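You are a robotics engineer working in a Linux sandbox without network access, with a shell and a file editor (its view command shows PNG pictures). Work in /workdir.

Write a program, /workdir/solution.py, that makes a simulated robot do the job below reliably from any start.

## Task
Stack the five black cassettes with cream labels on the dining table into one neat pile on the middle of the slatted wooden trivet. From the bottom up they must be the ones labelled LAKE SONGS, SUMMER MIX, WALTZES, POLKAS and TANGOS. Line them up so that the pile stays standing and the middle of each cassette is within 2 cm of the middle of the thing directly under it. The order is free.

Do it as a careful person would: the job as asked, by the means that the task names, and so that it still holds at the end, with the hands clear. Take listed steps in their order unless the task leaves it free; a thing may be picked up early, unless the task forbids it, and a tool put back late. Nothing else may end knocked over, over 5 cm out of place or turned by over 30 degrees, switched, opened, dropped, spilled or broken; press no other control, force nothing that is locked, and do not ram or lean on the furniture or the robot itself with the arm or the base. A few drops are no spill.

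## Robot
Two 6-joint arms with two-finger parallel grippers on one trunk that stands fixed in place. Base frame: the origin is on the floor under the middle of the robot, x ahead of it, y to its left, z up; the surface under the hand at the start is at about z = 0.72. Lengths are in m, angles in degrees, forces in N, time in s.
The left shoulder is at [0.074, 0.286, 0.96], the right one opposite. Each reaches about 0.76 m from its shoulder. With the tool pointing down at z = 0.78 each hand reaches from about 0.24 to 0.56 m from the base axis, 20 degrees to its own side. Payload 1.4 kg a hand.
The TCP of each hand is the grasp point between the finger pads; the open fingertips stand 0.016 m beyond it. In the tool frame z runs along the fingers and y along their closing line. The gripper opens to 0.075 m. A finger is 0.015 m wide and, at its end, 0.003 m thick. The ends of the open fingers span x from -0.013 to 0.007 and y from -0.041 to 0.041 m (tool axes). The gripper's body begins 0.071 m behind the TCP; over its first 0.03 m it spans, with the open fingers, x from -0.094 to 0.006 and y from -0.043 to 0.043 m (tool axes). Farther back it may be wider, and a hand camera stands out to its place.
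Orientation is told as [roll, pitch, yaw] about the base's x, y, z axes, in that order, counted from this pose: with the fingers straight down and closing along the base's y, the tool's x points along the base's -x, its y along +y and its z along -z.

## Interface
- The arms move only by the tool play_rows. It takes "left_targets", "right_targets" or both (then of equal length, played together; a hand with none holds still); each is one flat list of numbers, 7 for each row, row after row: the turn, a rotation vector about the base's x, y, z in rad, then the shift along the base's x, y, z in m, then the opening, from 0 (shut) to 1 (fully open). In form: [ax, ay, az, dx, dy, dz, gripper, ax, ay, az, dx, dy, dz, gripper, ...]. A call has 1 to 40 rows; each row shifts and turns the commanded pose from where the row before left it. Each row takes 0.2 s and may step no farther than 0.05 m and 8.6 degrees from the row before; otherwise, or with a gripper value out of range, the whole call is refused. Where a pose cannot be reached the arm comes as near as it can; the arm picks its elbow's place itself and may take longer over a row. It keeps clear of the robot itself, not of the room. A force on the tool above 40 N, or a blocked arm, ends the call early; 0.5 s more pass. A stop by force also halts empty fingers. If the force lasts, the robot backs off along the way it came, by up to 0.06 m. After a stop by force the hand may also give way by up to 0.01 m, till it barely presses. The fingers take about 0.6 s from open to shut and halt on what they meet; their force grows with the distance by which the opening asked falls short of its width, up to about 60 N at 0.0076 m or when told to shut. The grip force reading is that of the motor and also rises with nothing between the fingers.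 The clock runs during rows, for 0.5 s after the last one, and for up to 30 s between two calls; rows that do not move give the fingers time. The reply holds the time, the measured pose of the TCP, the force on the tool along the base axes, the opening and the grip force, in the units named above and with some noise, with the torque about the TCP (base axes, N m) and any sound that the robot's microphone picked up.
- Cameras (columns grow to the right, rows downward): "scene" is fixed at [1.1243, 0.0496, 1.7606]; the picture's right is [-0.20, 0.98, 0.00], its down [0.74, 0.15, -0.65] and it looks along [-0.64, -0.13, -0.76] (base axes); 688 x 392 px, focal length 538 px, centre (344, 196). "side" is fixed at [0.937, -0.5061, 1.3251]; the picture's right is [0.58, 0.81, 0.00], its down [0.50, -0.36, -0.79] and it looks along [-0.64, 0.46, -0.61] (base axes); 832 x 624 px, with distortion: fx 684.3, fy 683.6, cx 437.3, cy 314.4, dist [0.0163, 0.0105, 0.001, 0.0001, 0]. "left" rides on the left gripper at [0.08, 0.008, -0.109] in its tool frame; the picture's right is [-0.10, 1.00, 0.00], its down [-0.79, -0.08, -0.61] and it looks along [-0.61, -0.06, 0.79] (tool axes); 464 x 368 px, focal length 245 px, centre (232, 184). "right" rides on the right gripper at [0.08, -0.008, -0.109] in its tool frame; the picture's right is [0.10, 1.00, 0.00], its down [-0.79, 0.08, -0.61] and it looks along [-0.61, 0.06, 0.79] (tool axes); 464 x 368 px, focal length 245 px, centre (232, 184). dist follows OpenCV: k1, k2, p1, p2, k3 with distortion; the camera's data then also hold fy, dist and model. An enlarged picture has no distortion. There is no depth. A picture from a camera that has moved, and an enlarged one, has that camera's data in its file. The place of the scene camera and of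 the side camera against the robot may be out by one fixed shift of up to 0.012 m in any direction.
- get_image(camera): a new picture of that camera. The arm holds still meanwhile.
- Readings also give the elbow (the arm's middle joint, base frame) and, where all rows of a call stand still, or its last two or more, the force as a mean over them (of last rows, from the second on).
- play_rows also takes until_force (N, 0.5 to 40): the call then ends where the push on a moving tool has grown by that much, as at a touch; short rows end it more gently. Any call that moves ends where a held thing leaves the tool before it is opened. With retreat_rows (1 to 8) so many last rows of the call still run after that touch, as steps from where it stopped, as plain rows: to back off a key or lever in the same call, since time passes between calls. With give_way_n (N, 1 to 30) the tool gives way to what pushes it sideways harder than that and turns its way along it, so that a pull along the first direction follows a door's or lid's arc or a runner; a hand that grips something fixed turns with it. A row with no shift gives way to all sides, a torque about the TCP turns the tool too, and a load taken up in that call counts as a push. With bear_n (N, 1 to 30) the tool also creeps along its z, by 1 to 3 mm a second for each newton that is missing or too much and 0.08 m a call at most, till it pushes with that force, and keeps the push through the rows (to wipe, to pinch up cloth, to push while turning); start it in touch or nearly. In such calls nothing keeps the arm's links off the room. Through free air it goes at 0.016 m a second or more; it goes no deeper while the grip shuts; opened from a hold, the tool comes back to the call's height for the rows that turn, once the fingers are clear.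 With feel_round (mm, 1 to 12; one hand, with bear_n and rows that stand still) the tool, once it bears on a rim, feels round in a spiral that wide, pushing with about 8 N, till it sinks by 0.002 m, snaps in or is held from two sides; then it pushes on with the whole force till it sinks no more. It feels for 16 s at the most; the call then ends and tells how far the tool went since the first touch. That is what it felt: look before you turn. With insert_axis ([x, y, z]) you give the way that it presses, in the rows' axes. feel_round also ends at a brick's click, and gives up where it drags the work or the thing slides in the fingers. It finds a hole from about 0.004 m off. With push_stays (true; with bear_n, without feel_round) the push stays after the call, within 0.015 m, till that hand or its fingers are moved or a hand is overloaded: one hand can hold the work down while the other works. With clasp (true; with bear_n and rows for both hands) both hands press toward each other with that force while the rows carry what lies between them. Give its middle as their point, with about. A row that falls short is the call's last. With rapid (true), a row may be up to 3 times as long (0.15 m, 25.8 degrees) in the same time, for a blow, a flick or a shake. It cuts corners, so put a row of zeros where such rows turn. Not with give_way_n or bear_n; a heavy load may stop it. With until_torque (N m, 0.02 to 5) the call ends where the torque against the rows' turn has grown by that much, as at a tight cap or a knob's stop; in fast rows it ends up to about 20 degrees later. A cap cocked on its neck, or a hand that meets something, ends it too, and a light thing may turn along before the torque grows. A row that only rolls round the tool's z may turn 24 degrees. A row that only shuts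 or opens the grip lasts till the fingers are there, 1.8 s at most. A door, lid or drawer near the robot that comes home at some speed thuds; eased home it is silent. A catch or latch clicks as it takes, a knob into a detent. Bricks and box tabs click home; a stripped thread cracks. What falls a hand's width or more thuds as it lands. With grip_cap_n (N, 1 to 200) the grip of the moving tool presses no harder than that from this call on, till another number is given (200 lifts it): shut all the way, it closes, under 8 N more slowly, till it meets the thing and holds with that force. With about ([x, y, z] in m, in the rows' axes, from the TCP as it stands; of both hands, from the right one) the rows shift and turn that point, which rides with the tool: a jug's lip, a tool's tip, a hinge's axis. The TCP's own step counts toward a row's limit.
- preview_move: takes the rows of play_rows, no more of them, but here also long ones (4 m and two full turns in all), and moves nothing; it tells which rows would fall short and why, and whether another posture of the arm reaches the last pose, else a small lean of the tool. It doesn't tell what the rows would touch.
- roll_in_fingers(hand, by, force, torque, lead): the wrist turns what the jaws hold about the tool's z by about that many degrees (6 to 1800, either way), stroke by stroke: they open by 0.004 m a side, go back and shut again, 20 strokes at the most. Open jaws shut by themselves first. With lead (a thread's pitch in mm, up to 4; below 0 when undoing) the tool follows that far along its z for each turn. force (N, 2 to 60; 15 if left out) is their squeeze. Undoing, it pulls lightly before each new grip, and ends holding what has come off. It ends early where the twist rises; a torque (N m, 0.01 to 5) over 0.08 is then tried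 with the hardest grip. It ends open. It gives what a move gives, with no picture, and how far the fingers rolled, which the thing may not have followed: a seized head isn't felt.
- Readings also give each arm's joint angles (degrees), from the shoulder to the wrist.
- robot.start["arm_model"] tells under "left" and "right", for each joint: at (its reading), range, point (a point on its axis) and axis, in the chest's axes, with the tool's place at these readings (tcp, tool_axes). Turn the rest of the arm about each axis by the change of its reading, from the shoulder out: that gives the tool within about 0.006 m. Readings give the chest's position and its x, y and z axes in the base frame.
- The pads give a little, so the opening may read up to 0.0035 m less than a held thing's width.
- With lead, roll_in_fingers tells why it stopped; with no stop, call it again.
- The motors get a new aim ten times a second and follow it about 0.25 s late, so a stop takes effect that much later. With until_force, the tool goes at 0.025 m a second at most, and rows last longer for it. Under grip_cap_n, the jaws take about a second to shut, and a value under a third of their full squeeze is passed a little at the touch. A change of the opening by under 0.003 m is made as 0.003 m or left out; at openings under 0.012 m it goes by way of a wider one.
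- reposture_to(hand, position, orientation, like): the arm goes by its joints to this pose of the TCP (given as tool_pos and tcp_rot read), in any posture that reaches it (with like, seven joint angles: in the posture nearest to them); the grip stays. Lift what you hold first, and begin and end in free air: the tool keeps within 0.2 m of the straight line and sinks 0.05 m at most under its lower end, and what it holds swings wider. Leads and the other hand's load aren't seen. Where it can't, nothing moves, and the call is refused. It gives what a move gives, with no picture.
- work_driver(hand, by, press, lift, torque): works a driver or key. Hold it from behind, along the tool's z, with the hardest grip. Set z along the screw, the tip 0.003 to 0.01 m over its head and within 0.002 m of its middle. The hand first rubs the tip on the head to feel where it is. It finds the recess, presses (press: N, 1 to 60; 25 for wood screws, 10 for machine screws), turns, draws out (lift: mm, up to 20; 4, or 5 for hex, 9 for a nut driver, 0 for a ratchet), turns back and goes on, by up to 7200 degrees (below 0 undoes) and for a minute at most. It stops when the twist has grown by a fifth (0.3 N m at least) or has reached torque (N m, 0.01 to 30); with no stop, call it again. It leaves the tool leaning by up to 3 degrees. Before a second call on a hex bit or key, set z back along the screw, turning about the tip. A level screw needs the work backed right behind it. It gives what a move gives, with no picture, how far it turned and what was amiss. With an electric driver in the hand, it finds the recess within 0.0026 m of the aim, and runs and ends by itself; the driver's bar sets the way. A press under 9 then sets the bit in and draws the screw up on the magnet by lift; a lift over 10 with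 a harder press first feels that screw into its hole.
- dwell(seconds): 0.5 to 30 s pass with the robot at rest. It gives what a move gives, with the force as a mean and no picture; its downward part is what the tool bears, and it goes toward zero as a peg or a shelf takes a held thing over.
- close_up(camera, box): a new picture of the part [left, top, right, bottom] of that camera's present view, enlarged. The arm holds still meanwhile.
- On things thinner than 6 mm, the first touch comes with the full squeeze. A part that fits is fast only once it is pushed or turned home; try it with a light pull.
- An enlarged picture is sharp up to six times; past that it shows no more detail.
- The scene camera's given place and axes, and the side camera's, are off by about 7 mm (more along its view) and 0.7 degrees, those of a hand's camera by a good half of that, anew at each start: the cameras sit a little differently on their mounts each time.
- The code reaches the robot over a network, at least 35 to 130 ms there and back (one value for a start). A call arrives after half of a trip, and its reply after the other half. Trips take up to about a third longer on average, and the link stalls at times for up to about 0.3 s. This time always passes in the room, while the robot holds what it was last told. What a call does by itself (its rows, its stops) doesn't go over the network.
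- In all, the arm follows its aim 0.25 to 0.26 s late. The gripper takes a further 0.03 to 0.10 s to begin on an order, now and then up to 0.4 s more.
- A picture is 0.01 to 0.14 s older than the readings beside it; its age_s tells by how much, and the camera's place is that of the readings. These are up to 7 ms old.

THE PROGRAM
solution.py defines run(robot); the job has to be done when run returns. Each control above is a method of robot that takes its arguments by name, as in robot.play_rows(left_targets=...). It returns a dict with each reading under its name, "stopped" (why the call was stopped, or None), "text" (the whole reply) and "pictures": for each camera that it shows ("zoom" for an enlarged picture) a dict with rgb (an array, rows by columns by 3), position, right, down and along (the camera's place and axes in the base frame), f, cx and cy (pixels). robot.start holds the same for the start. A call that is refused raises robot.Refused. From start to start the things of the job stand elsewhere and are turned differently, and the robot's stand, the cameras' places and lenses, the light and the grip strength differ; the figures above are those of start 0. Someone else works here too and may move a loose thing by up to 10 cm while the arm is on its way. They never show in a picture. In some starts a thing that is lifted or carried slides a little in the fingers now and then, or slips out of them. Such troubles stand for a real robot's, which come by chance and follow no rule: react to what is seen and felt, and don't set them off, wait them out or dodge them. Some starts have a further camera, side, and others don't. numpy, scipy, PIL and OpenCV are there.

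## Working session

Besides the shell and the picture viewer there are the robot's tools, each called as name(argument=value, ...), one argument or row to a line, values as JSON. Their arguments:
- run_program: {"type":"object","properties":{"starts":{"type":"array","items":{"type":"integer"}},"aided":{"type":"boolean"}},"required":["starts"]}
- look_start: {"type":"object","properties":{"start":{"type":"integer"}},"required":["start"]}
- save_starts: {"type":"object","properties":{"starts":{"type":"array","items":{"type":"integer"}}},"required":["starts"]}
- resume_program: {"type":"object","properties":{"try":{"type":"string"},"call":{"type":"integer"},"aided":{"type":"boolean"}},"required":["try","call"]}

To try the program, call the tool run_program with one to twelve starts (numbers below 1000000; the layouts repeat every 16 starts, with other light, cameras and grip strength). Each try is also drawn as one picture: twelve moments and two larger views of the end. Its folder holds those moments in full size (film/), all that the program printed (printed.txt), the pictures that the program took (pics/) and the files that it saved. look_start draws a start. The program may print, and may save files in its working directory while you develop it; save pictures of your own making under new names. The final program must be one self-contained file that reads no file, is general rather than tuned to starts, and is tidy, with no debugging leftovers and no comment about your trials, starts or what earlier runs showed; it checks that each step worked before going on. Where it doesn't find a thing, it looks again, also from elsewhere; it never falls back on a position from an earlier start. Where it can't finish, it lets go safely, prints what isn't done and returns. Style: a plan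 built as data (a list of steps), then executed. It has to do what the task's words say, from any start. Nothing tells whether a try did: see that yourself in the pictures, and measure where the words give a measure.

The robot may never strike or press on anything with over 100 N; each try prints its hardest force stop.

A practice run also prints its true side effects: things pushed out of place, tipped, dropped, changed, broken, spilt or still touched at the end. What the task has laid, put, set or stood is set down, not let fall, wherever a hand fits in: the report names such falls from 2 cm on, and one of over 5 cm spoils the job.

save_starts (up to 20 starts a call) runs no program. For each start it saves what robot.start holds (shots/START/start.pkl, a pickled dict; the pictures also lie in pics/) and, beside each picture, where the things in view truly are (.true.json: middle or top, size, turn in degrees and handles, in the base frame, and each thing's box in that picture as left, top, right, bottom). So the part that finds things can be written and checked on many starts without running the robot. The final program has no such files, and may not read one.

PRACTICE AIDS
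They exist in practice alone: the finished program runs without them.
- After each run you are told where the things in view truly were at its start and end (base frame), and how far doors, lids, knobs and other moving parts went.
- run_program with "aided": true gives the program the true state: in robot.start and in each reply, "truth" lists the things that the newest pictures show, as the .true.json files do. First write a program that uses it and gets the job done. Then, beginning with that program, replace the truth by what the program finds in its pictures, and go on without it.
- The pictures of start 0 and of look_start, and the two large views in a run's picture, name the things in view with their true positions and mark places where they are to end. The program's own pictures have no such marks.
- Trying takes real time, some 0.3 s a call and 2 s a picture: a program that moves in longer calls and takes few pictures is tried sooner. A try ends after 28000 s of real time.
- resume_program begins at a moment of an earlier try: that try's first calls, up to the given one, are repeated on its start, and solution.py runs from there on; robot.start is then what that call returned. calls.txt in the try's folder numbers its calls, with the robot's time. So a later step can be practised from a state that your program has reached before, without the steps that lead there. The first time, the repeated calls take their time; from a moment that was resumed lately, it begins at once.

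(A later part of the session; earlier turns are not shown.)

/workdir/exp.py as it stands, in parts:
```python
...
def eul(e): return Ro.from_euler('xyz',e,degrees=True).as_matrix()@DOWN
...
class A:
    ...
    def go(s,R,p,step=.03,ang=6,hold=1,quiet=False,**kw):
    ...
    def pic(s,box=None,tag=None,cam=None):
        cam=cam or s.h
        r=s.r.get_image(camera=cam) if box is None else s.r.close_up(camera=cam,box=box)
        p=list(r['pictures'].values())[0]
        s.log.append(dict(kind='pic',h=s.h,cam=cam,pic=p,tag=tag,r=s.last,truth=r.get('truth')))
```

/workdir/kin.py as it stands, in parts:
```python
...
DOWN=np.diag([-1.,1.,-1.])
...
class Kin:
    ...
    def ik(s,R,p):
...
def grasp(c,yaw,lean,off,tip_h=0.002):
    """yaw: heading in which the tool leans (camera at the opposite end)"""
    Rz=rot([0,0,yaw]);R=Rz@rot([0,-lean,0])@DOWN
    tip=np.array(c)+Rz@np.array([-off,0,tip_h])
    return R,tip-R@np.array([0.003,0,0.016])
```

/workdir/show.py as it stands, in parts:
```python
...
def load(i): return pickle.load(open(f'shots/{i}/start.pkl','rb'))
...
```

```bash
cd /workdir; sed -n 1,68p runs/003_start0/printed.txt | sed 's/ w 0.075 None//; s/right //' | cut -c1-150; python3 - <<'E'
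import pickle,cv2,numpy as np
log=pickle.load(open('runs/003_start0/log.pkl','rb'))
P=[l for l in log if l['kind']=='pic']
sel=[P[i] for i in (0,2,3,4,6,7,8,10,11,36,38)]
ims=[l['pic']['rgb'][...,::-1] for l in sel]+[cv2.resize(P[39]['pic']['rgb'][...,::-1],(464,368))]
print([l['tag'] for l in sel])
cv2.imwrite('pics/a.png',np.vstack([np.hstack(ims[j:j+3]) for j in (0,3,6,9)]))
E
```

```text
left cmd [0.27 0.45 1.  ] err [-3.1  1.2  0.2] [0.6 0.1 0.2] F [-2.3, -1.3, -2.7] q [-30.7, 4.5, 0.0, 95.4, 80.0, 90.6, -30.5] slack 0.123
cmd [ 0.446 -0.404  0.86 ] err [-0.6 -0.2  2.3] [-0.3 -0.5 -0.2] F [-5.7, 1.5, -0.9] q [-13.6, 41.1, 0.0, 75.5, 62.9, 90.2, -13.4] slack 0.071
cmd [ 0.496  -0.3778  0.8082] err [ 1.8 -0.9  5.2] [-0.  -0.8  0.1] F [-3.1, -0.3, 1.1] q [-10.2, 43.8, 0.0, 81.1, 51.6, 104.6, 79.4] slack 0.086
cmd [ 0.496  -0.3778  0.7732] err [ 1.5 -1.6  6.8] [-0.  -0.8  0.1] F [-0.6, -0.2, 2.0] q [-10.3, 47.0, 0.0, 83.7, 45.9, 104.6, 79.3] slack 0.093
cmd [ 0.496  -0.3736  0.8074] err [-3.4 -1.6 -6.6] [0.4 1.1 0.2] F [0.2, -0.3, -1.7] q [-4.1, 44.9, 0.0, 83.7, 50.1, 119.6, 85.1] slack 0.093
cmd [ 0.496  -0.3736  0.7724] err [ 2.4 -1.2  6.3] [ 0.3 -0.4  0.1] F [1.0, -0.6, 1.4] q [-4.0, 47.1, 0.0, 85.3, 44.8, 119.6, 85.2] slack 0.099
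cmd [ 0.496  -0.3698  0.8054] err [-2.5 -0.2 -3.7] [0.3 0.5 0.1] F [-2.5, -0.6, -1.1] q [2.1, 47.1, 0.0, 83.7, 51.6, 134.6, 92.7] slack 0.091
cmd [ 0.496  -0.3698  0.7704] err [ 3.  -0.6  5.1] [ 0.4 -0.6  0.1] F [0.4, -0.4, 1.4] q [2.0, 50.3, 0.0, 84.4, 46.6, 134.6, 92.7] slack 0.096
cmd [ 0.496  -0.3736  0.8374] err [-2.3 -1.1 -7.7] [-0.4  0.6  0. ] F [-1.0, 0.9, -1.5] q [-3.7, 42.2, 0.0, 81.5, 54.6, 120.4, 85.6] slack 0.086
cmd [ 0.261 -0.216  0.86 ] err [ 2.6 -1.4  0.3] [-0.2 -0.3 -0.5] F [2.1, -0.5, -0.4] q [18.6, 4.2, 0.0, 128.6, 47.0, 90.3, 19.1] slack 0.239
cmd [ 0.311  -0.2422  0.8082] err [ 0.1 -0.8  2.8] [-0.  -0.4 -0.3] F [-0.2, 1.1, 1.6] q [12.7, 8.6, 0.0, 135.7, 31.9, 75.5, -76.5] slack 0.265
cmd [ 0.311  -0.2422  0.7732] err [ 1.6 -0.2  3.6] [-0.  -0.6 -0.3] F [0.3, 1.1, 2.1] q [12.7, 15.1, 0.0, 138.3, 22.6, 75.5, -76.5] slack 0.276
cmd [ 0.311  -0.2464  0.8074] err [-5.7 -1.1 -3. ] [-0.4  0.8 -0.2] F [2.2, 1.7, -2.6] q [2.0, 9.9, 0.0, 137.8, 31.8, 60.3, -87.5] slack 0.270
cmd [ 0.311  -0.2464  0.7724] err [ 0.7 -1.6  2.4] [-0.2 -0.3 -0.1] F [0.0, 1.6, 1.3] q [1.7, 16.2, 0.0, 139.5, 23.0, 60.2, -87.8] slack 0.280
cmd [ 0.311  -0.2502  0.8054] err [-2.3 -1.  -0.1] [-0.3  0.3 -0. ] F [-0.3, 1.2, 0.2] q [-8.4, 16.1, 0.0, 135.2, 37.3, 45.9, -101.8] slack 0.263
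cmd [ 0.311  -0.2502  0.7704] err [ 1.2 -1.8  2.1] [-0.3 -0.1  0.1] F [-1.0, 0.0, 1.3] q [-8.4, 22.9, 0.0, 136.5, 28.7, 45.9, -101.9] slack 0.270
cmd [ 0.311  -0.2464  0.8374] err [-4.3  0.2 -3.2] [ 0.7  0.4 -0.1] F [0.6, -0.6, -1.9] q [1.6, 5.2, 0.0, 134.8, 39.4, 59.3, -88.1] slack 0.258
cmd [ 0.317 -0.048  0.86 ] err [-0.9 -2.6  1.8] [ 0.7 -0.4  0.2] F [-3.4, -3.1, -0.8] q [39.6, 29.6, 0.0, 94.4, 55.2, 89.7, 39.4] slack 0.118
cmd [ 0.367  -0.0742  0.8082] err [-2.  -0.2  1.3] [ 0.  -0.1 -0. ] F [2.6, 0.9, -1.9] q [36.4, 30.3, 0.0, 105.4, 35.2, 78.0, -52.5] slack 0.155
cmd [ 0.367  -0.0742  0.7732] err [0.6 1.3 4.7] [ 0.3 -0.5 -0.1] F [0.1, 1.1, 0.7] q [36.4, 34.3, 0.0, 107.3, 28.7, 78.0, -52.5] slack 0.162
cmd [ 0.367  -0.0784  0.8074] err [-1.7 -0.3 -3.2] [-0.5  0.3 -0.2] F [2.6, 1.8, -0.6] q [30.1, 25.9, 0.0, 116.0, 22.4, 64.7, -56.0] slack 0.191
cmd [ 0.367  -0.0784  0.7724] err [0.2 1.2 5. ] [ 0.1 -0.6 -0.3] F [-0.3, 0.5, 1.3] q [30.2, 29.6, 0.0, 118.1, 15.4, 64.7, -56.0] slack 0.199
cmd [ 0.367  -0.0822  0.8054] err [-1.  -0.2 -2.9] [-0.5  0.2 -0.3] F [3.1, 1.9, -2.1] q [23.4, 24.4, 0.0, 124.7, 9.5, 49.9, -58.4] slack 0.222
cmd [ 0.367  -0.0822  0.7704] err [-0.4  0.6  4.6] [-0.1 -0.6 -0.2] F [-0.4, -0.1, 1.1] q [23.5, 29.0, 0.0, 126.7, 1.9, 50.0, -58.3] slack 0.228
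cmd [ 0.367  -0.0784  0.8374] err [-3.  -2.4 -2.9] [0.2 0.7 0.3] F [-1.5, -1.0, -1.3] q [29.5, 21.8, 0.0, 113.8, 29.0, 63.7, -56.9] slack 0.182
cmd [ 0.5195 -0.1021  0.8048] err [-1.4  2.5  5.6] [ 0.4 -0.4  0.3] F [-4.7, -4.3, -0.5] q [29.4, 45.8, 0.0, 82.0, 31.9, 119.3, 53.9] slack 0.087
cmd [ 0.5174 -0.1009  0.8034] err [-3.  -1.9 -5.6] [-0.5  1.2 -0.2] F [3.1, 1.9, -1.6] q [32.3, 45.2, 0.0, 89.6, 21.8, 128.6, 53.8] slack 0.110
cmd [ 0.5194 -0.1009  0.8034] err [-4.9 -2.1 -5.7] [-0.5  1.2 -0.3] F [0.8, 0.8, -1.4] q [32.3, 45.2, 0.0, 89.6, 21.8, 128.6, 53.8] slack 0.109
cmd [ 0.5214 -0.1009  0.8034] err [-5.  -1.3 -4.2] [-0.3  1.  -0.3] F [-2.4, -1.1, -0.1] q [32.2, 45.3, 0.0, 89.2, 21.8, 128.6, 53.7] slack 0.107
cmd [ 0.5234 -0.1009  0.8034] err [-3.6  0.1 -0.9] [-0.1  0.5 -0.3] F [-2.5, -2.4, 0.1] q [32.1, 45.3, 0.0, 88.6, 21.8, 128.6, 53.6] slack 0.105
cmd [ 0.5214 -0.1009  0.8034] err [-1.7  0.4 -0.7] [-0.   0.5 -0.2] F [0.0, 0.1, -0.3] q [32.2, 45.3, 0.0, 88.6, 21.8, 128.6, 53.6] slack 0.107
cmd [ 0.5194 -0.1009  0.8034] err [-0.4  0.7 -1.1] [-0.1  0.5 -0.2] F [2.9, 3.7, -1.0] q [32.3, 45.2, 0.0, 88.7, 21.7, 128.6, 53.7] slack 0.109
cmd [ 0.5174 -0.1009  0.8034] err [-0.9 -0.2 -3.1] [-0.3  0.8 -0.1] F [3.7, 2.1, -1.9] q [32.3, 45.2, 0.0, 89.2, 21.7, 128.6, 53.7] slack 0.110
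cmd [ 0.5154 -0.1009  0.8034] err [-0.9 -0.8 -4.1] [-0.4  1.  -0. ] F [4.5, 4.1, -1.5] q [32.4, 45.1, 0.0, 89.6, 21.6, 128.6, 53.7] slack 0.112
cmd [ 0.5134 -0.1009  0.8034] err [-1.5 -0.4 -4.2] [-0.5  1.1 -0. ] F [4.0, 2.8, -1.1] q [32.6, 44.8, 0.0, 90.3, 21.5, 128.7, 53.9] slack 0.113
cmd [ 0.5114 -0.1009  0.8034] err [-1.8 -1.3 -4.1] [-0.5  1.2  0. ] F [4.8, 2.2, -1.7] q [32.7, 44.3, 0.0, 91.0, 21.4, 128.7, 54.0] slack 0.115
cmd [ 0.5134 -0.1009  0.8034] err [-2.1 -0.6 -3.5] [-0.2  0.8  0. ] F [5.6, 4.9, -2.3] q [32.6, 44.3, 0.0, 91.0, 20.9, 128.7, 53.9] slack 0.113
cmd [ 0.5154 -0.1009  0.8034] err [-3.9 -0.8 -3.8] [-0.2  0.8  0. ] F [-0.5, -0.1, -0.6] q [32.6, 44.3, 0.0, 91.0, 20.9, 128.7, 53.9] slack 0.112
cmd [ 0.5174 -0.1009  0.8034] err [-4.1 -0.6 -2.2] [-0.2  0.6 -0. ] F [-2.5, -1.7, -0.7] q [32.5, 44.4, 0.0, 90.6, 20.9, 128.7, 53.8] slack 0.110
cmd [ 0.5174 -0.0989  0.8034] err [-1.   0.6  1.1] [ 0.2 -0.   0.1] F [0.0, -1.0, -1.2] q [32.6, 44.4, 0.0, 89.9, 20.9, 128.7, 53.8] slack 0.109
cmd [ 0.5174 -0.0969  0.8034] err [-1.1 -0.1  2.1] [ 0.2 -0.1  0.1] F [-2.8, -3.5, 0.4] q [32.8, 44.4, 0.0, 89.7, 21.2, 128.8, 53.9] slack 0.108
cmd [ 0.5174 -0.0949  0.8034] err [-0.6 -0.5  3.2] [ 0.3 -0.2  0.3] F [-2.2, -3.8, 0.2] q [32.9, 44.4, 0.0, 89.4, 21.4, 128.8, 54.0] slack 0.106
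cmd [ 0.5174 -0.0969  0.8034] err [-0.5  1.2  3.3] [ 0.3 -0.2  0.2] F [-0.4, -1.8, 1.2] q [32.9, 44.4, 0.0, 89.4, 21.4, 128.8, 54.0] slack 0.108
cmd [ 0.5174 -0.0989  0.8034] err [0.1 1.8 3.3] [ 0.2 -0.1 -0. ] F [0.4, -0.8, -0.3] q [32.7, 44.4, 0.0, 89.4, 21.4, 128.8, 54.0] slack 0.109
cmd [ 0.5174 -0.1009  0.8034] err [-0.7  2.3  2. ] [ 0.1 -0.1  0. ] F [4.1, 3.7, 0.2] q [32.6, 44.3, 0.0, 89.8, 21.0, 128.8, 53.7] slack 0.110
cmd [ 0.5174 -0.1029  0.8034] err [-0.8  4.2  1.7] [ 0.1 -0.   0.1] F [1.4, 1.4, -0.3] q [32.6, 44.4, 0.0, 89.9, 20.9, 128.8, 53.7] slack 0.111
cmd [ 0.5174 -0.1049  0.8034] err [-2.1  3.  -1.2] [-0.2  0.2  0. ] F [2.5, 2.2, -1.5] q [32.4, 44.3, 0.0, 90.6, 20.4, 128.8, 53.4] slack 0.113
cmd [ 0.5174 -0.1069  0.8034] err [-2.2  2.9 -2.3] [-0.4  0.3  0. ] F [4.0, 4.0, -1.8] q [32.2, 44.3, 0.0, 91.0, 20.1, 128.8, 53.2] slack 0.114
cmd [ 0.5174 -0.1049  0.8034] err [-2.8  1.8 -2.6] [-0.4  0.3  0.1] F [0.9, -0.4, -0.3] q [32.3, 44.3, 0.0, 90.9, 20.1, 128.8, 53.2] slack 0.113
cmd [ 0.5174 -0.1029  0.8034] err [-2.9  0.2 -2.5] [-0.4  0.3  0.1] F [-2.1, -2.3, -1.2] q [32.4, 44.4, 0.0, 90.9, 20.2, 128.8, 53.2] slack 0.111
cmd [ 0.5174 -0.1009  0.8034] err [-2.2 -0.4 -1.3] [-0.3  0.3  0.1] F [-2.6, -1.3, -0.9] q [32.5, 44.3, 0.0, 90.6, 20.4, 128.8, 53.3] slack 0.110
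cmd [ 0.5174 -0.1009  0.8054] err [-2.7 -0.4 -3.1] [-0.3  0.3  0.3] F [-2.4, -2.2, -0.3] q [32.5, 44.3, 0.0, 90.5, 20.6, 128.8, 53.3] slack 0.110
cmd [ 0.5174 -0.1009  0.8074] err [-3.7 -0.8 -5.2] [-0.5  0.6  0.2] F [-0.3, -1.0, -1.9] q [32.5, 44.3, 0.0, 90.5, 21.0, 128.8, 53.3] slack 0.110
cmd [ 0.5174 -0.1009  0.8094] err [-3.2 -0.8 -5.6] [-0.5  0.6  0.2] F [0.5, 0.7, -4.1] q [32.5, 44.3, 0.0, 90.2, 21.3, 128.8, 53.3] slack 0.109
cmd [ 0.5174 -0.1009  0.8074] err [-3.2 -0.9 -4.1] [-0.5  0.6  0.2] F [0.0, -0.4, -0.5] q [32.5, 44.3, 0.0, 90.2, 21.3, 128.8, 53.3] slack 0.110
cmd [ 0.5174 -0.1009  0.8054] err [-3.1 -1.1 -2.1] [-0.5  0.6  0.1] F [-1.5, -1.2, -0.6] q [32.5, 44.3, 0.0, 90.1, 21.3, 128.8, 53.3] slack 0.110
cmd [ 0.5174 -0.1009  0.8034] err [-2.1 -0.9  0.1] [-0.4  0.5  0.1] F [-2.6, -1.6, 0.6] q [32.4, 44.4, 0.0, 90.2, 21.1, 128.8, 53.3] slack 0.110
cmd [ 0.5174 -0.1009  0.8014] err [-1.8  0.   2.3] [-0.3  0.3  0.1] F [-0.7, -0.1, 0.0] q [32.5, 44.3, 0.0, 90.2, 20.8, 128.8, 53.4] slack 0.110
cmd [ 0.5174 -0.1009  0.7994] err [-0.5  1.3  4.5] [-0.  -0.1  0.2] F [-2.8, -2.1, 2.1] q [32.5, 44.4, 0.0, 90.2, 20.5, 128.9, 53.4] slack 0.111
cmd [ 0.5174 -0.1009  0.7974] err [1.1 1.4 7. ] [ 0.2 -0.4  0.2] F [-0.2, -0.2, 0.7] q [32.5, 44.4, 0.0, 90.2, 20.0, 128.8, 53.4] slack 0.111
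cmd [ 0.5174 -0.1009  0.7994] err [0.8 2.4 5.2] [ 0.2 -0.5  0.2] F [0.5, 0.0, 1.3] q [32.5, 44.4, 0.0, 90.2, 20.0, 128.9, 53.4] slack 0.111
cmd [ 0.5174 -0.1009  0.8014] err [0.9 2.1 3.3] [ 0.2 -0.5  0.2] F [0.9, -0.5, -0.7] q [32.5, 44.3, 0.0, 90.2, 20.0, 128.8, 53.4] slack 0.110
cmd [ 0.5174 -0.1009  0.8034] err [0.4 1.9 1.2] [ 0.1 -0.4  0.2] F [1.0, -0.2, -0.6] q [32.5, 44.3, 0.0, 90.2, 20.2, 128.9, 53.4] slack 0.110
cmd [ 0.5174 -0.1009  0.8034] err [0.5 1.5 1.2] [ 0.1 -0.3  0.2] F [0.5, -0.4, -0.9] q [32.5, 44.3, 0.0, 90.2, 20.2, 128.9, 53.4] slack 0.110
cmd [ 0.5174 -0.1009  0.8034] err [0.5 1.5 1.2] [ 0.1 -0.3  0.2] F [0.8, 0.8, -0.6] q [32.5, 44.3, 0.0, 90.2, 20.2, 128.9, 53.4] slack 0.110
cmd [ 0.27 -0.45  1.  ] err [0.6 1.9 1.4] [-0.2 -0.1 -0. ] F [-3.6, 2.6, -2.9] q [-30.1, 4.8, 0.0, 94.7, 80.3, 90.1, -30.2] slack 0.124
left cmd [0.44  0.176 0.86 ] err [-1.1 -0.2  2.4] [-0.5 -0.1 -0.2] F [-4.5, 2.4, 0.0] q [16.2, 41.1, 0.0, 75.4, 63.2, 89.5, 16.0] slack 0.072
left cmd [0.49   0.2022 0.8082] err [ 1.6 -0.   4.7] [ 0.  -0.5  0.3] F [-4.6, 0.1, 0.1] q [12.8, 43.3, 0.0, 82.2, 50.5, 75.5, -76.5] slack 0.089
[(1, 15, 0.07), (1, 15, 0.035), (1, 15, 0.035), (1, 30, 0.07), (1, 30, 0.035), (1, 30, 0.035), (1, 45, 0.07), (1, 45, 0.035), (1, 45, 0.035), ('tv', 35), ('tv', 45)]
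```

View /workdir/pics/a.png

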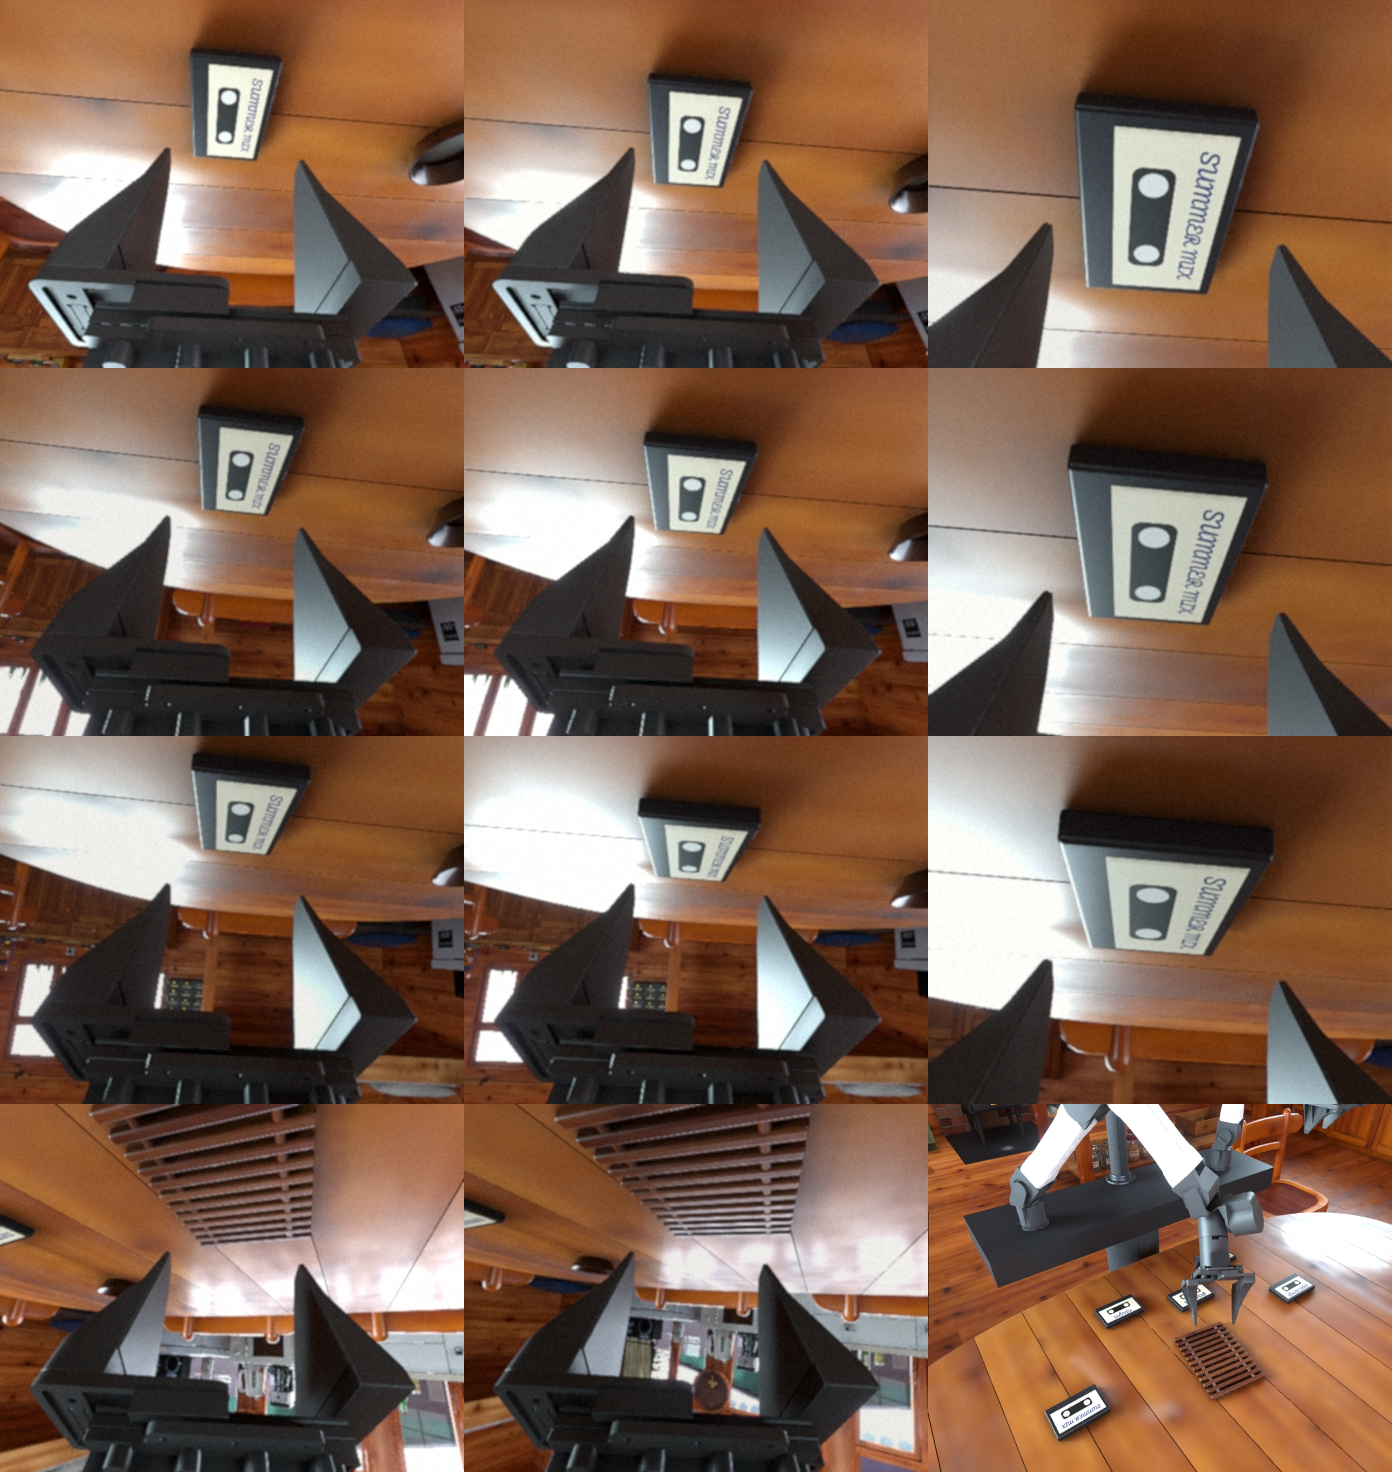

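```bash
mkdir -p /workdir/src; cd /workdir; cat > vis0.py <<'E'
import numpy as np, cv2
from scipy.spatial.transform import Rotation
TABLE_Z=.72
CASE=np.array([.100,.064,.011])
LABEL_HALF=np.array([.0445,.02225]);LABEL_Y=.0025
WINDOW_HALF=np.array([.02845,.00855]);WINDOW_Y=-.00415;WINDOW_ROUND=.0042
HUB_X=.020;HUB_R=.0059
def pose(turn=(0,0,0),shift=(0,0,0)):
    m=np.eye(4);m[:3,:3]=Rotation.from_rotvec(turn).as_matrix() if np.ndim(turn)==1 else turn;m[:3,3]=shift;return m
def inv(m): return pose(m[:3,:3].T,-m[:3,:3].T@m[:3,3])
def apply(m,p): return np.asarray(p)@m[:3,:3].T+m[:3,3]
def turn_of(m): return Rotation.from_matrix(m[:3,:3]).as_rotvec()
class View:
    def __init__(s,pic):
        s.rgb=np.asarray(pic['rgb']);s.f=pic['f'];s.c=np.array([pic['cx'],pic['cy']])-.5
        ax=Rotation.from_matrix(np.column_stack([pic['right'],pic['down'],pic['along']])).as_matrix()
        s.pose=pose(ax,pic['position'])
        s.size=np.array(s.rgb.shape[1::-1])
        s.grey=cv2.GaussianBlur(s.rgb[...,1:].astype('f4').mean(2),(0,0),.7)
    def project(s,p): return s.c+s.f*p[...,:2]/np.maximum(p[...,2:],1e-3)
    def sample(s,px,img=None):
        return cv2.remap(s.grey if img is None else img,px[...,0].astype('f4'),px[...,1].astype('f4'),cv2.INTER_LINEAR,borderMode=cv2.BORDER_REPLICATE)
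    def inside(s,px,m=2): return ((px>m)&(px<s.size-1-m)).all(-1)
def label_edges():
    P=[];N=[]
    def box(half,y,cut,sign,step):
        for ax in(0,1):
            span=half[1-ax]-cut
            for side in(-1,1):
                for t in np.linspace(-span,span,int(2*span/step)+2):
                    p=np.zeros(3);n=np.zeros(3);p[ax]=side*half[ax];p[1-ax]=t;p[1]+=y;n[ax]=side*sign;P.append(p);N.append(n)
    box(LABEL_HALF,LABEL_Y,.003,1,.002);box(WINDOW_HALF,WINDOW_Y,WINDOW_ROUND,-1,.002)
    for side in(-1,1):
        for a in np.arange(16)*np.pi/8:
            n=np.array([np.cos(a),np.sin(a),0]);P.append([side*HUB_X,WINDOW_Y,0]+HUB_R*n);N.append(n)
    return np.array(P),np.array(N)
EP,EN=label_edges()
def seek_edges(view,m,reach):
    px=view.project(apply(m,EP));t=view.project(apply(m,EP+1e-4*np.cross([0,0,1],EN)))-px
    n=np.column_stack([t[:,1],-t[:,0]]);n/=np.linalg.norm(n,axis=1)[:,None]+1e-12
    n*=np.sign(((view.project(apply(m,EP+1e-4*EN))-px)*n).sum(1))[:,None]
    st=np.arange(-reach-1.5,reach+1.6,.5)
    g=view.sample(px[:,None]+st[None,:,None]*n[:,None]);d=g[:,:-4]-g[:,4:];st=st[2:-2]
    k=1+np.argmax((d*(1-.4*(st/reach)**2))[:,1:-1],1);i=np.arange(len(k))
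    a,b,c=d[i,k-1],d[i,k],d[i,k+1]
    off=st[k]+.5*np.clip(.5*(a-c)/np.minimum(a-2*b+c,-1e-6),-1,1)
    good=view.inside(px)&(b>max(6,.3*np.percentile(b,80)))
    return px+off[:,None]*n,n,good
def fit_label(view,m,reaches,prior=None,sigma=(1,)*6):
    prior=m if prior is None else prior;w0=np.r_[1/np.square(sigma),4];bloom=0
    for reach in reaches:
        tgt,n,good=seek_edges(view,m,reach)
        for it in range(3):
            pc=apply(m,EP);r=((tgt-view.project(pc))*n).sum(1)-bloom
            g=np.column_stack([n,-(n*pc[:,:2]).sum(1)/pc[:,2]])*view.f/pc[:,2:]@m[:3,:3]
            J=np.column_stack([g,np.cross(EP,g),np.ones(len(g))])
            w=good/(1+(r/max(.4,reach/3/(it+1)))**2)**2/.3**2
            e=inv(m)@prior;e=np.r_[e[:3,3],turn_of(e),-bloom]
            H=J.T@(J*w[:,None])+np.diag(w0);x=np.linalg.solve(H,J.T@(w*r)+w0*e)
            m=m@pose(x[3:6],x[:3]);bloom+=x[6]
    inl=good&(np.abs(r)<1)
    return m,inl.mean(),np.sqrt(np.mean(r[inl]**2)) if inl.any() else 9,bloom,np.sqrt(np.diag(np.linalg.inv(H)))
CORN=np.array([[-1,-1,0],[1,-1,0],[1,1,0],[-1,1,0]])*np.r_[LABEL_HALF,0]+[0,LABEL_Y,0]
def pattern(p):
    x,y=np.abs(p[...,0]),p[...,1]
    lab=(x<LABEL_HALF[0])&(np.abs(y-LABEL_Y)<LABEL_HALF[1])
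    win=np.hypot(np.maximum(x-WINDOW_HALF[0]+WINDOW_ROUND,0),np.maximum(np.abs(y-WINDOW_Y)-WINDOW_HALF[1]+WINDOW_ROUND,0))<WINDOW_ROUND
    return (lab&~win|(np.hypot(x-HUB_X,y-WINDOW_Y)<HUB_R)).astype('f4')
def grid(xs,ys):
    x,y=np.meshgrid(xs,ys);return np.stack([x,y,0*x],-1)
FACE=grid(np.arange(-.048,.0481,.001),np.arange(-.030,.0301,.001));PAT=cv2.GaussianBlur(pattern(FACE),(0,0),1)
def ncc(a,b):
    a=a-a.mean();b=b-b.mean();return float((a*b).sum()/np.sqrt((a*a).sum()*(b*b).sum()+1e-9))
def likeness(view,m): return ncc(view.sample(view.project(apply(m,FACE))),PAT)
def quads(view,min_area=120):
    out=[]
    for level in range(50,245,18):
        cs,_=cv2.findContours((view.grey>level).astype('u1'),cv2.RETR_LIST,cv2.CHAIN_APPROX_SIMPLE)
        for c in cs:
            a=cv2.contourArea(c,True)
            if -a<min_area: continue
            hull=cv2.convexHull(c)
            if len(hull)<4 or -a<.7*cv2.contourArea(hull): continue
            q=cv2.approxPolyN(hull,4).reshape(-1,2).astype('f4')
            if len(q)<4 or cv2.contourArea(hull)<.88*cv2.contourArea(q): continue
            if cv2.contourArea(q,True)>0:q=q[::-1]
            best=[]
            for k in range(4):
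                qq=np.ascontiguousarray(np.roll(q,k,0))
                Hm=cv2.getPerspectiveTransform(CORN[:,:2].astype('f4'),qq)
                best.append((ncc(view.sample(cv2.perspectiveTransform(FACE[...,:2].copy(),Hm)),PAT),qq))
            s,qq=max(best,key=lambda b:b[0])
            if s>.6: out.append((s,qq))
    keep=[]
    for s,q in sorted(out,key=lambda b:-b[0]):
        if all(cv2.pointPolygonTest(k,tuple(map(float,q.mean(0))),False)<0 for _,k in keep): keep.append((s,q))
    return keep
def quad_pose(view,q):
    K=np.array([[view.f,0,view.c[0]],[0,view.f,view.c[1]],[0,0,1]])
    n,rv,tv,_=cv2.solvePnPGeneric(CORN,q.astype('f8'),K,None,flags=cv2.SOLVEPNP_IPPE)
    ms=[pose(r.ravel(),t.ravel()) for r,t in zip(rv,tv)]
    return max(ms,key=lambda m:(view.pose@m)[2,2])
E
cat > t1.py <<'E'
from vis0 import *;import pickle,time
from exp import eul
np.set_printoptions(suppress=True,linewidth=200)
log=pickle.load(open('runs/003_start0/log.pkl','rb'))
C=[[0.49,0.176],[0.496,-0.404],[0.283,0.102],[0.367,-0.048],[0.311,-0.216]]
for l in log:
    if l['kind']!='pic' or l['tag'] is None or l['tag'][0]=='tv':continue
    v=View(l['pic']);t0=time.time();W=pose([0,0,-np.pi/2],[*C[l['tag'][0]],.731])
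    ms=[fit_label(v,quad_pose(v,q),(3,2,1.5)) for s,q in quads(v)]
    ms=[m for m in ms if np.linalg.norm((v.pose@m[0])[:3,3]-W[:3,3])<.06]
    if not ms: print(l['tag'],'none');continue
    m,inl,rms,bl,sd=ms[0];h=l['h']
    T=pose(eul(l['r'][h+'_tcp_rot']),l['r'][h+'_tool_pos'])
    Tt=W@inv(m)@inv(v.pose)@T
    print(h[0],l['tag'],'%.1f'%(v.f/245),'dp',np.round((Tt-T)[:3,3]*1e3,1),'dR',np.round(np.degrees(turn_of(Tt@inv(T))),1),'tool',np.round(np.degrees(turn_of(inv(T)@Tt)),1),'%.2f %.2f %.2f %.2f'%(inl,rms,bl,likeness(v,m)),'%.2fs'%(time.time()-t0))
E
python3 t1.py
```

```text
r (1, 15, 0.07) 1.0 dp [-2.7 -1.8 -0.9] dR [ 0.   0.3 -0.2] tool [0.4 0.  0.1] 1.00 0.24 0.33 0.96 0.03s
r (1, 15, 0.07) 1.8 dp [-3.2 -1.6 -0.3] dR [ 0.2  0.  -0.1] tool [0.  0.2 0.1] 1.00 0.19 0.38 0.96 0.02s
r (1, 15, 0.035) 1.0 dp [-3.1 -1.5 -0.5] dR [ 0.2  0.1 -0. ] tool [0.1 0.2 0. ] 1.00 0.23 0.33 0.95 0.03s
r (1, 15, 0.035) 1.8 dp [-3.  -1.3 -0.2] dR [ 0.3  0.2 -0.1] tool [0.2 0.3 0. ] 1.00 0.19 0.32 0.95 0.02s
r (1, 30, 0.07) 1.0 dp [-3.2 -1.7 -1.3] dR [ 0.2  0.  -0.3] tool [0.2 0.2 0.2] 0.99 0.22 0.30 0.95 0.04s
r (1, 30, 0.07) 1.8 dp [-3.2 -1.2 -0.7] dR [ 0.3  0.1 -0.2] tool [0.2 0.3 0.1] 1.00 0.17 0.35 0.95 0.02s
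r (1, 30, 0.035) 1.0 dp [-3.2 -2.  -0.7] dR [ 0.2  0.  -0.3] tool [0.1 0.2 0.2] 1.00 0.25 0.28 0.91 0.04s
r (1, 30, 0.035) 1.8 dp [-3.3 -1.5 -0.3] dR [ 0.4 -0.  -0.2] tool [0.1 0.4 0.2] 1.00 0.21 0.28 0.91 0.02s
r (1, 45, 0.07) 1.0 dp [-3.  -1.9 -0.4] dR [ 0.3  0.1 -0.5] tool [0.4 0.4 0.3] 0.99 0.28 0.25 0.92 0.04s
r (1, 45, 0.07) 1.8 dp [-3.1 -1.6 -0.3] dR [ 0.3 -0.1 -0.4] tool [0.2 0.3 0.4] 1.00 0.24 0.31 0.91 0.02s
r (1, 45, 0.035) 1.0 dp [-2.6 -1.6 -0.3] dR [ 0.3  0.5 -0.3] tool [ 0.5  0.3 -0.1] 0.98 0.28 0.19 0.79 0.03s
r (1, 45, 0.035) 1.8 dp [-2.9 -1.  -0. ] dR [ 0.3  0.2 -0.2] tool [0.3 0.3 0. ] 1.00 0.26 0.21 0.79 0.02s
r (4, 15, 0.07) 1.0 dp [ 0.1  0.5 -0.1] dR [-0.1 -0.9  0. ] tool [ 0.9  0.1 -0.3] 1.00 0.23 0.40 0.98 0.05s
r (4, 15, 0.07) 1.8 dp [0.1 0.2 0.9] dR [-0.3 -1.   0.1] tool [ 0.9  0.3 -0.4] 1.00 0.19 0.44 0.97 0.02s
r (4, 15, 0.035) 1.0 dp [ 0.4  0.3 -0.2] dR [-0.1 -0.7  0.2] tool [ 0.7  0.1 -0.3] 1.00 0.26 0.51 0.97 0.04s
r (4, 15, 0.035) 1.8 dp [ 0.3 -0.1  0.5] dR [-0.4 -0.9  0.2] tool [ 0.8  0.3 -0.4] 1.00 0.17 0.44 0.97 0.02s
r (4, 30, 0.07) 1.0 dp [-0.3  0.1 -0. ] dR [-0.6 -0.8  0.1] tool [ 0.7  0.6 -0.4] 0.99 0.24 0.43 0.97 0.06s
r (4, 30, 0.07) 1.8 dp [-0.2 -0.   0.7] dR [-0.4 -0.9  0. ] tool [ 0.8  0.4 -0.5] 1.00 0.17 0.42 0.97 0.04s
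r (4, 30, 0.035) 1.0 dp [0.4 0.1 0.3] dR [-0.4 -0.9  0.1] tool [ 0.8  0.4 -0.5] 0.98 0.25 0.43 0.97 0.04s
r (4, 30, 0.035) 1.8 dp [ 0.4 -0.1  0.4] dR [-0.3 -0.9  0.1] tool [ 0.7  0.3 -0.5] 1.00 0.19 0.43 0.97 0.03s
r (4, 45, 0.07) 1.0 dp [1.1 0.  0.3] dR [-0.3 -1.2  0. ] tool [ 0.8  0.3 -0.9] 0.99 0.26 0.44 0.97 0.06s
r (4, 45, 0.07) 1.8 dp [ 1.2 -0.2  0.5] dR [-0.4 -1.1 -0. ] tool [ 0.8  0.4 -0.8] 1.00 0.20 0.43 0.97 0.05s
r (4, 45, 0.035) 1.0 dp [ 0.9 -0.   0.1] dR [-0.3 -1.1  0. ] tool [ 0.8  0.3 -0.8] 0.96 0.26 0.39 0.96 0.05s
r (4, 45, 0.035) 1.8 dp [ 1.1 -0.3  0.2] dR [-0.3 -1.  -0. ] tool [ 0.7  0.3 -0.7] 0.99 0.21 0.42 0.96 0.04s
r (3, 15, 0.07) 1.0 dp [-0.6 -0.  -1.7] dR [-0.4 -1.  -0.1] tool [ 0.9  0.4 -0.2] 1.00 0.25 0.41 0.96 0.03s
r (3, 15, 0.07) 1.8 dp [-0.4 -0.3 -1.1] dR [-0.4 -0.7  0.1] tool [ 0.7  0.4 -0.3] 1.00 0.18 0.45 0.95 0.02s
r (3, 15, 0.035) 1.0 dp [-0.4 -0.4 -0.8] dR [-0.6 -0.9  0.1] tool [ 0.9  0.6 -0.4] 1.00 0.24 0.43 0.96 0.03s
r (3, 15, 0.035) 1.8 dp [-0.2 -0.4 -0.8] dR [-0.5 -0.8  0.1] tool [ 0.7  0.5 -0.3] 1.00 0.17 0.40 0.95 0.02s
r (3, 30, 0.07) 1.0 dp [-0.9  0.1 -1. ] dR [-0.6 -0.7  0. ] tool [ 0.6  0.6 -0.4] 0.99 0.24 0.40 0.96 0.05s
r (3, 30, 0.07) 1.8 dp [-0.9 -0.2 -0.7] dR [-0.5 -0.8  0. ] tool [ 0.7  0.5 -0.4] 1.00 0.18 0.41 0.95 0.03s
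r (3, 30, 0.035) 1.0 dp [-0.4 -0.3 -0.5] dR [-0.6 -0.7 -0. ] tool [ 0.6  0.6 -0.4] 0.99 0.24 0.37 0.96 0.06s
r (3, 30, 0.035) 1.8 dp [-0.4 -0.6 -0.3] dR [-0.6 -0.8 -0. ] tool [ 0.7  0.6 -0.4] 1.00 0.19 0.38 0.95 0.03s
r (3, 45, 0.07) 1.0 dp [-0.9 -0.2 -0.3] dR [-0.6 -0.6 -0.1] tool [ 0.5  0.6 -0.4] 0.98 0.25 0.40 0.95 0.06s
r (3, 45, 0.07) 1.8 dp [-1.  -0.4 -0.2] dR [-0.6 -0.7 -0.1] tool [ 0.6  0.6 -0.4] 1.00 0.19 0.38 0.95 0.04s
r (3, 45, 0.035) 1.0 dp [-0.6 -0.5 -0.3] dR [-0.4 -0.7 -0.1] tool [ 0.6  0.4 -0.4] 0.97 0.27 0.40 0.93 0.07s
r (3, 45, 0.035) 1.8 dp [-0.6 -0.8 -0.1] dR [-0.6 -0.7 -0.2] tool [ 0.6  0.6 -0.4] 0.99 0.23 0.37 0.93 0.04s
l (0, 15, 0.07) 1.0 dp [-0.6  0.3  3.1] dR [-1.3 -0.3 -0.5] tool [-0.2 -1.3  0.5] 1.00 0.20 0.08 0.95 0.03s
l (0, 15, 0.07) 1.8 dp [-1.1  0.4  3.9] dR [-1.  -0.7 -0.4] tool [-0.6 -1.   0.6] 1.00 0.17 0.03 0.93 0.02s
l (0, 15, 0.035) 1.0 dp [-1.3  0.1  3. ] dR [-1.2 -0.4 -0.5] tool [-0.3 -1.2  0.5] 1.00 0.18 0.05 0.92 0.03s
l (0, 15, 0.035) 1.8 dp [-1.5  0.3  3.3] dR [-1.  -0.6 -0.4] tool [-0.5 -1.   0.5] 1.00 0.19 0.01 0.90 0.02s
l (0, 30, 0.07) 1.0 dp [-1.4  0.8  3.9] dR [-1.  -1.  -0.3] tool [-0.7 -1.   0.8] 1.00 0.18 -0.01 0.89 0.03s
l (0, 30, 0.07) 1.8 dp [-1.3  1.   4.2] dR [-0.9 -1.  -0.3] tool [-0.7 -0.9  0.8] 1.00 0.17 -0.02 0.87 0.02s
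l (0, 30, 0.035) 1.0 dp [-1.2  0.7  4.7] dR [-1.  -1.1 -0.3] tool [-0.8 -1.   0.8] 0.96 0.21 -0.02 0.74 0.03s
l (0, 30, 0.035) 1.8 dp [-1.1  0.8  4.8] dR [-0.9 -1.  -0.3] tool [-0.7 -0.9  0.8] 1.00 0.19 -0.05 0.73 0.01s
l (0, 45, 0.07) 1.0 dp [ 52.6  24.4 -14.3] dR [ 0.9 65.3 41. ] tool [ 17.7   0.3 -75. ] 0.38 0.29 0.91 0.44 0.05s
l (0, 45, 0.07) 1.8 dp [ 52.3  24.3 -18.7] dR [ 0.2 68.4 43.4] tool [ 18.2  -0.5 -78.9] 0.16 0.45 1.45 0.47 0.03s
(0, 45, 0.035) none
(0, 45, 0.035) none
l (2, 15, 0.07) 1.0 dp [-2.3  0.6  2.7] dR [-0.8 -0.5 -0.4] tool [-0.3 -0.8  0.5] 1.00 0.15 0.09 0.93 0.03s
l (2, 15, 0.07) 1.8 dp [-2.4  0.6  2.3] dR [-1.  -0.5 -0.4] tool [-0.3 -1.   0.5] 1.00 0.18 0.04 0.90 0.03s
l (2, 15, 0.035) 1.0 dp [-1.9  0.5  2.9] dR [-0.8 -0.4 -0.5] tool [-0.2 -0.8  0.6] 1.00 0.16 0.06 0.90 0.02s
l (2, 15, 0.035) 1.8 dp [-2.3  0.7  2.8] dR [-0.8 -0.4 -0.5] tool [-0.3 -0.8  0.6] 1.00 0.16 -0.01 0.87 0.02s
l (2, 30, 0.07) 1.0 dp [-2.6  0.7  3.9] dR [-0.9 -0.7 -0.6] tool [-0.4 -0.9  0.9] 1.00 0.18 0.04 0.88 0.04s
l (2, 30, 0.07) 1.8 dp [-2.6  0.7  4.1] dR [-0.8 -0.8 -0.6] tool [-0.4 -0.8  0.9] 1.00 0.19 -0.03 0.85 0.03s
(2, 30, 0.035) none
(2, 30, 0.035) none
(2, 45, 0.07) none
(2, 45, 0.07) none
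(2, 45, 0.035) none
(2, 45, 0.035) none
```

```bash
cd /workdir; python3 - <<'E'
import pickle,cv2,numpy as np
log=pickle.load(open('runs/003_start0/log.pkl','rb'))
P=[l for l in log if l['kind']=='pic' and l['cam']=='left']
sel=[P[i] for i in (3,7,9,11,15,19,21,23,24)]
ims=[l['pic']['rgb'][...,::-1] for l in sel]
print([l['tag'] for l in sel])
cv2.imwrite('pics/a.png',np.vstack([np.hstack(ims[j:j+3]) for j in (0,3,6)]))
E
```

```text
[(0, 15, 0.035), (0, 30, 0.035), (0, 45, 0.07), (0, 45, 0.035), (2, 15, 0.035), (2, 30, 0.035), (2, 45, 0.07), (2, 45, 0.035), ('tv', 35)]
```

View /workdir/pics/a.png

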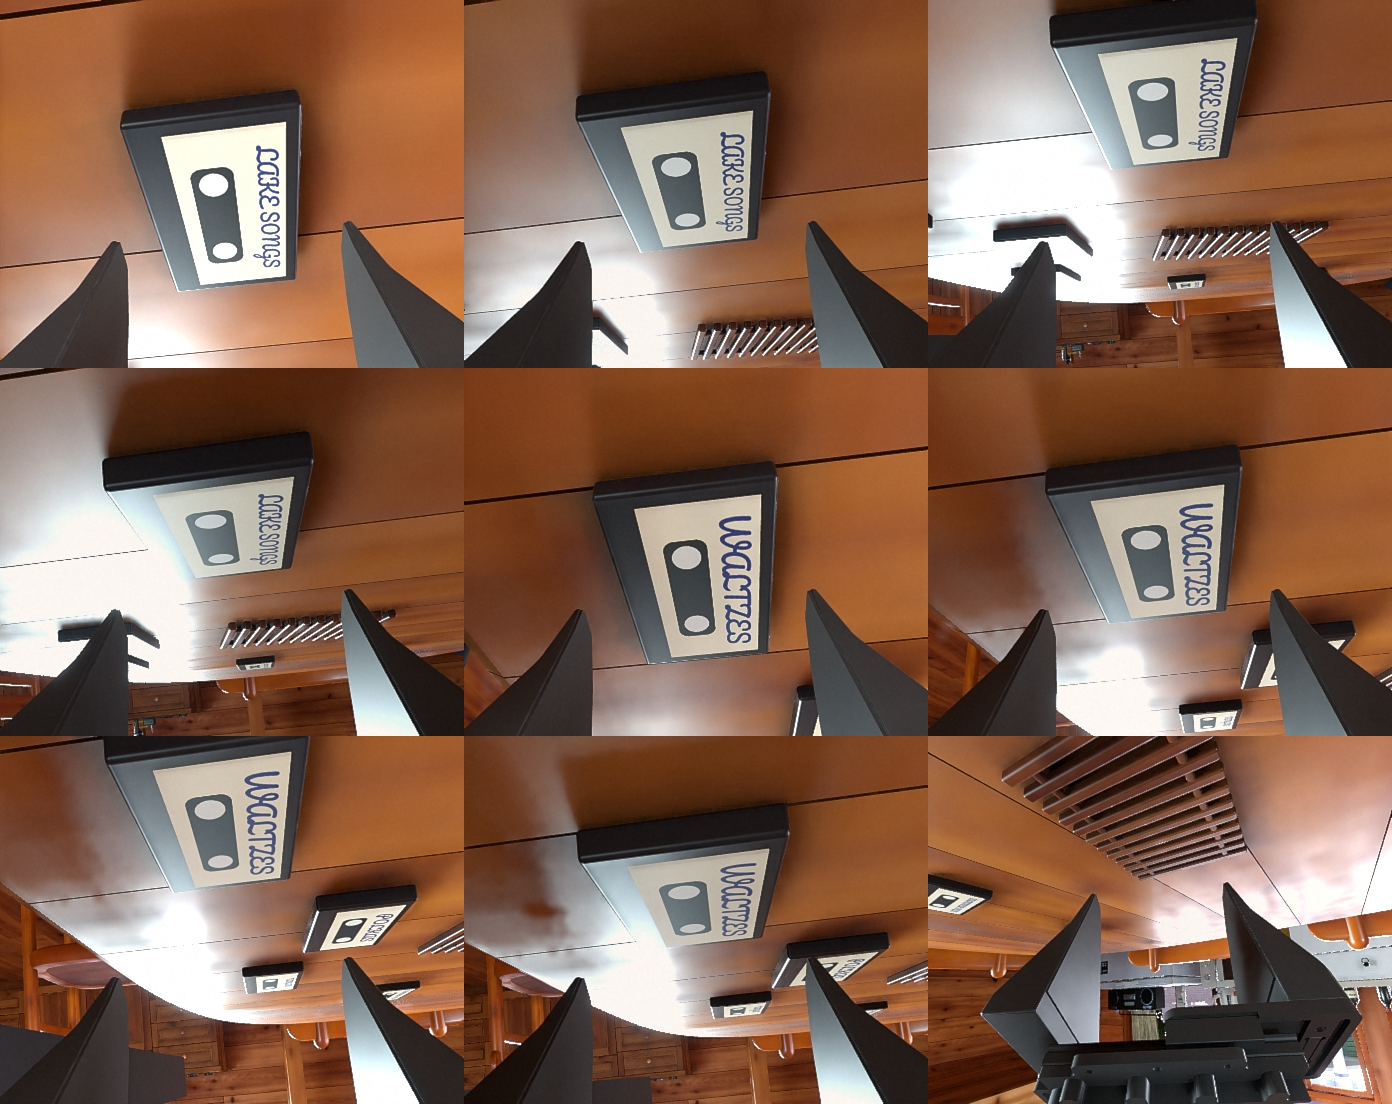

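```bash
cd /workdir; cat > solution.py <<'E'
import sys;sys.path.insert(0,'/workdir')
from exp import *
def proj(p,X):
    d=np.asarray(X)-p['position'];z=d@p['along']
    return np.array([p['cx']+p['f']*(d@p['right'])/z,p['cy']+p['f']*(d@p['down'])/z])
def run(robot):
    log=[];L=A(robot,'left',log);Rr=A(robot,'right',log)
    T=robot.start['truth'];cs=[t for t in T if t['name']=='cassette'];tv=[t for t in T if t['name']!='cassette'][0]
    for a,sg in((L,1),(Rr,-1)):
        a.go(DOWN,np.array([.25,.45*sg,1.0]),quiet=True);a.pic([142,110,322,200],tag='tips')
    for cam in('scene','side'):
        if cam not in robot.start['pictures']: print('no side');continue
        L.pic(cam=cam,tag='wide');p=log[-1]['pic']
        for i,t in enumerate(cs+[tv]):
            c=proj(p,t['centre']);d=np.linalg.norm(np.array(t['centre'])-p['position'])
            h=p['f']*(0.085 if t['name']=='cassette' else 0.14)/d
            try:L.pic([float(c[0]-h),float(c[1]-h*.8),float(c[0]+h),float(c[1]+h*.8)],cam=cam,tag=('zoom',i))
            except robot.Refused as e: print(e)
    for a,sg,ids in((L,1,(2,0)),(Rr,-1,(4,3))):
        for i in ids:
            c=np.r_[cs[i]['centre'][:2],.72];y=-90*sg
            for lean,dz in((20,.07),(40,.04)):
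                R,p=grasp(c+[0,0,dz],np.radians(y),np.radians(lean),.025)
                if a.k.ik(R,p)[0]<.01:continue
                a.go(R,p,quiet=True);a.pic([102,0,362,210],tag=(i,lean,dz))
        a.go(DOWN,np.array([.25,.45*sg,1.0]),quiet=True)
    pickle.dump(dict(log=log,truth=cs+[tv],start={k:v for k,v in robot.start.items() if k!='pictures'}),open('log.pkl','wb'))
E
```

```text
(no output)
```

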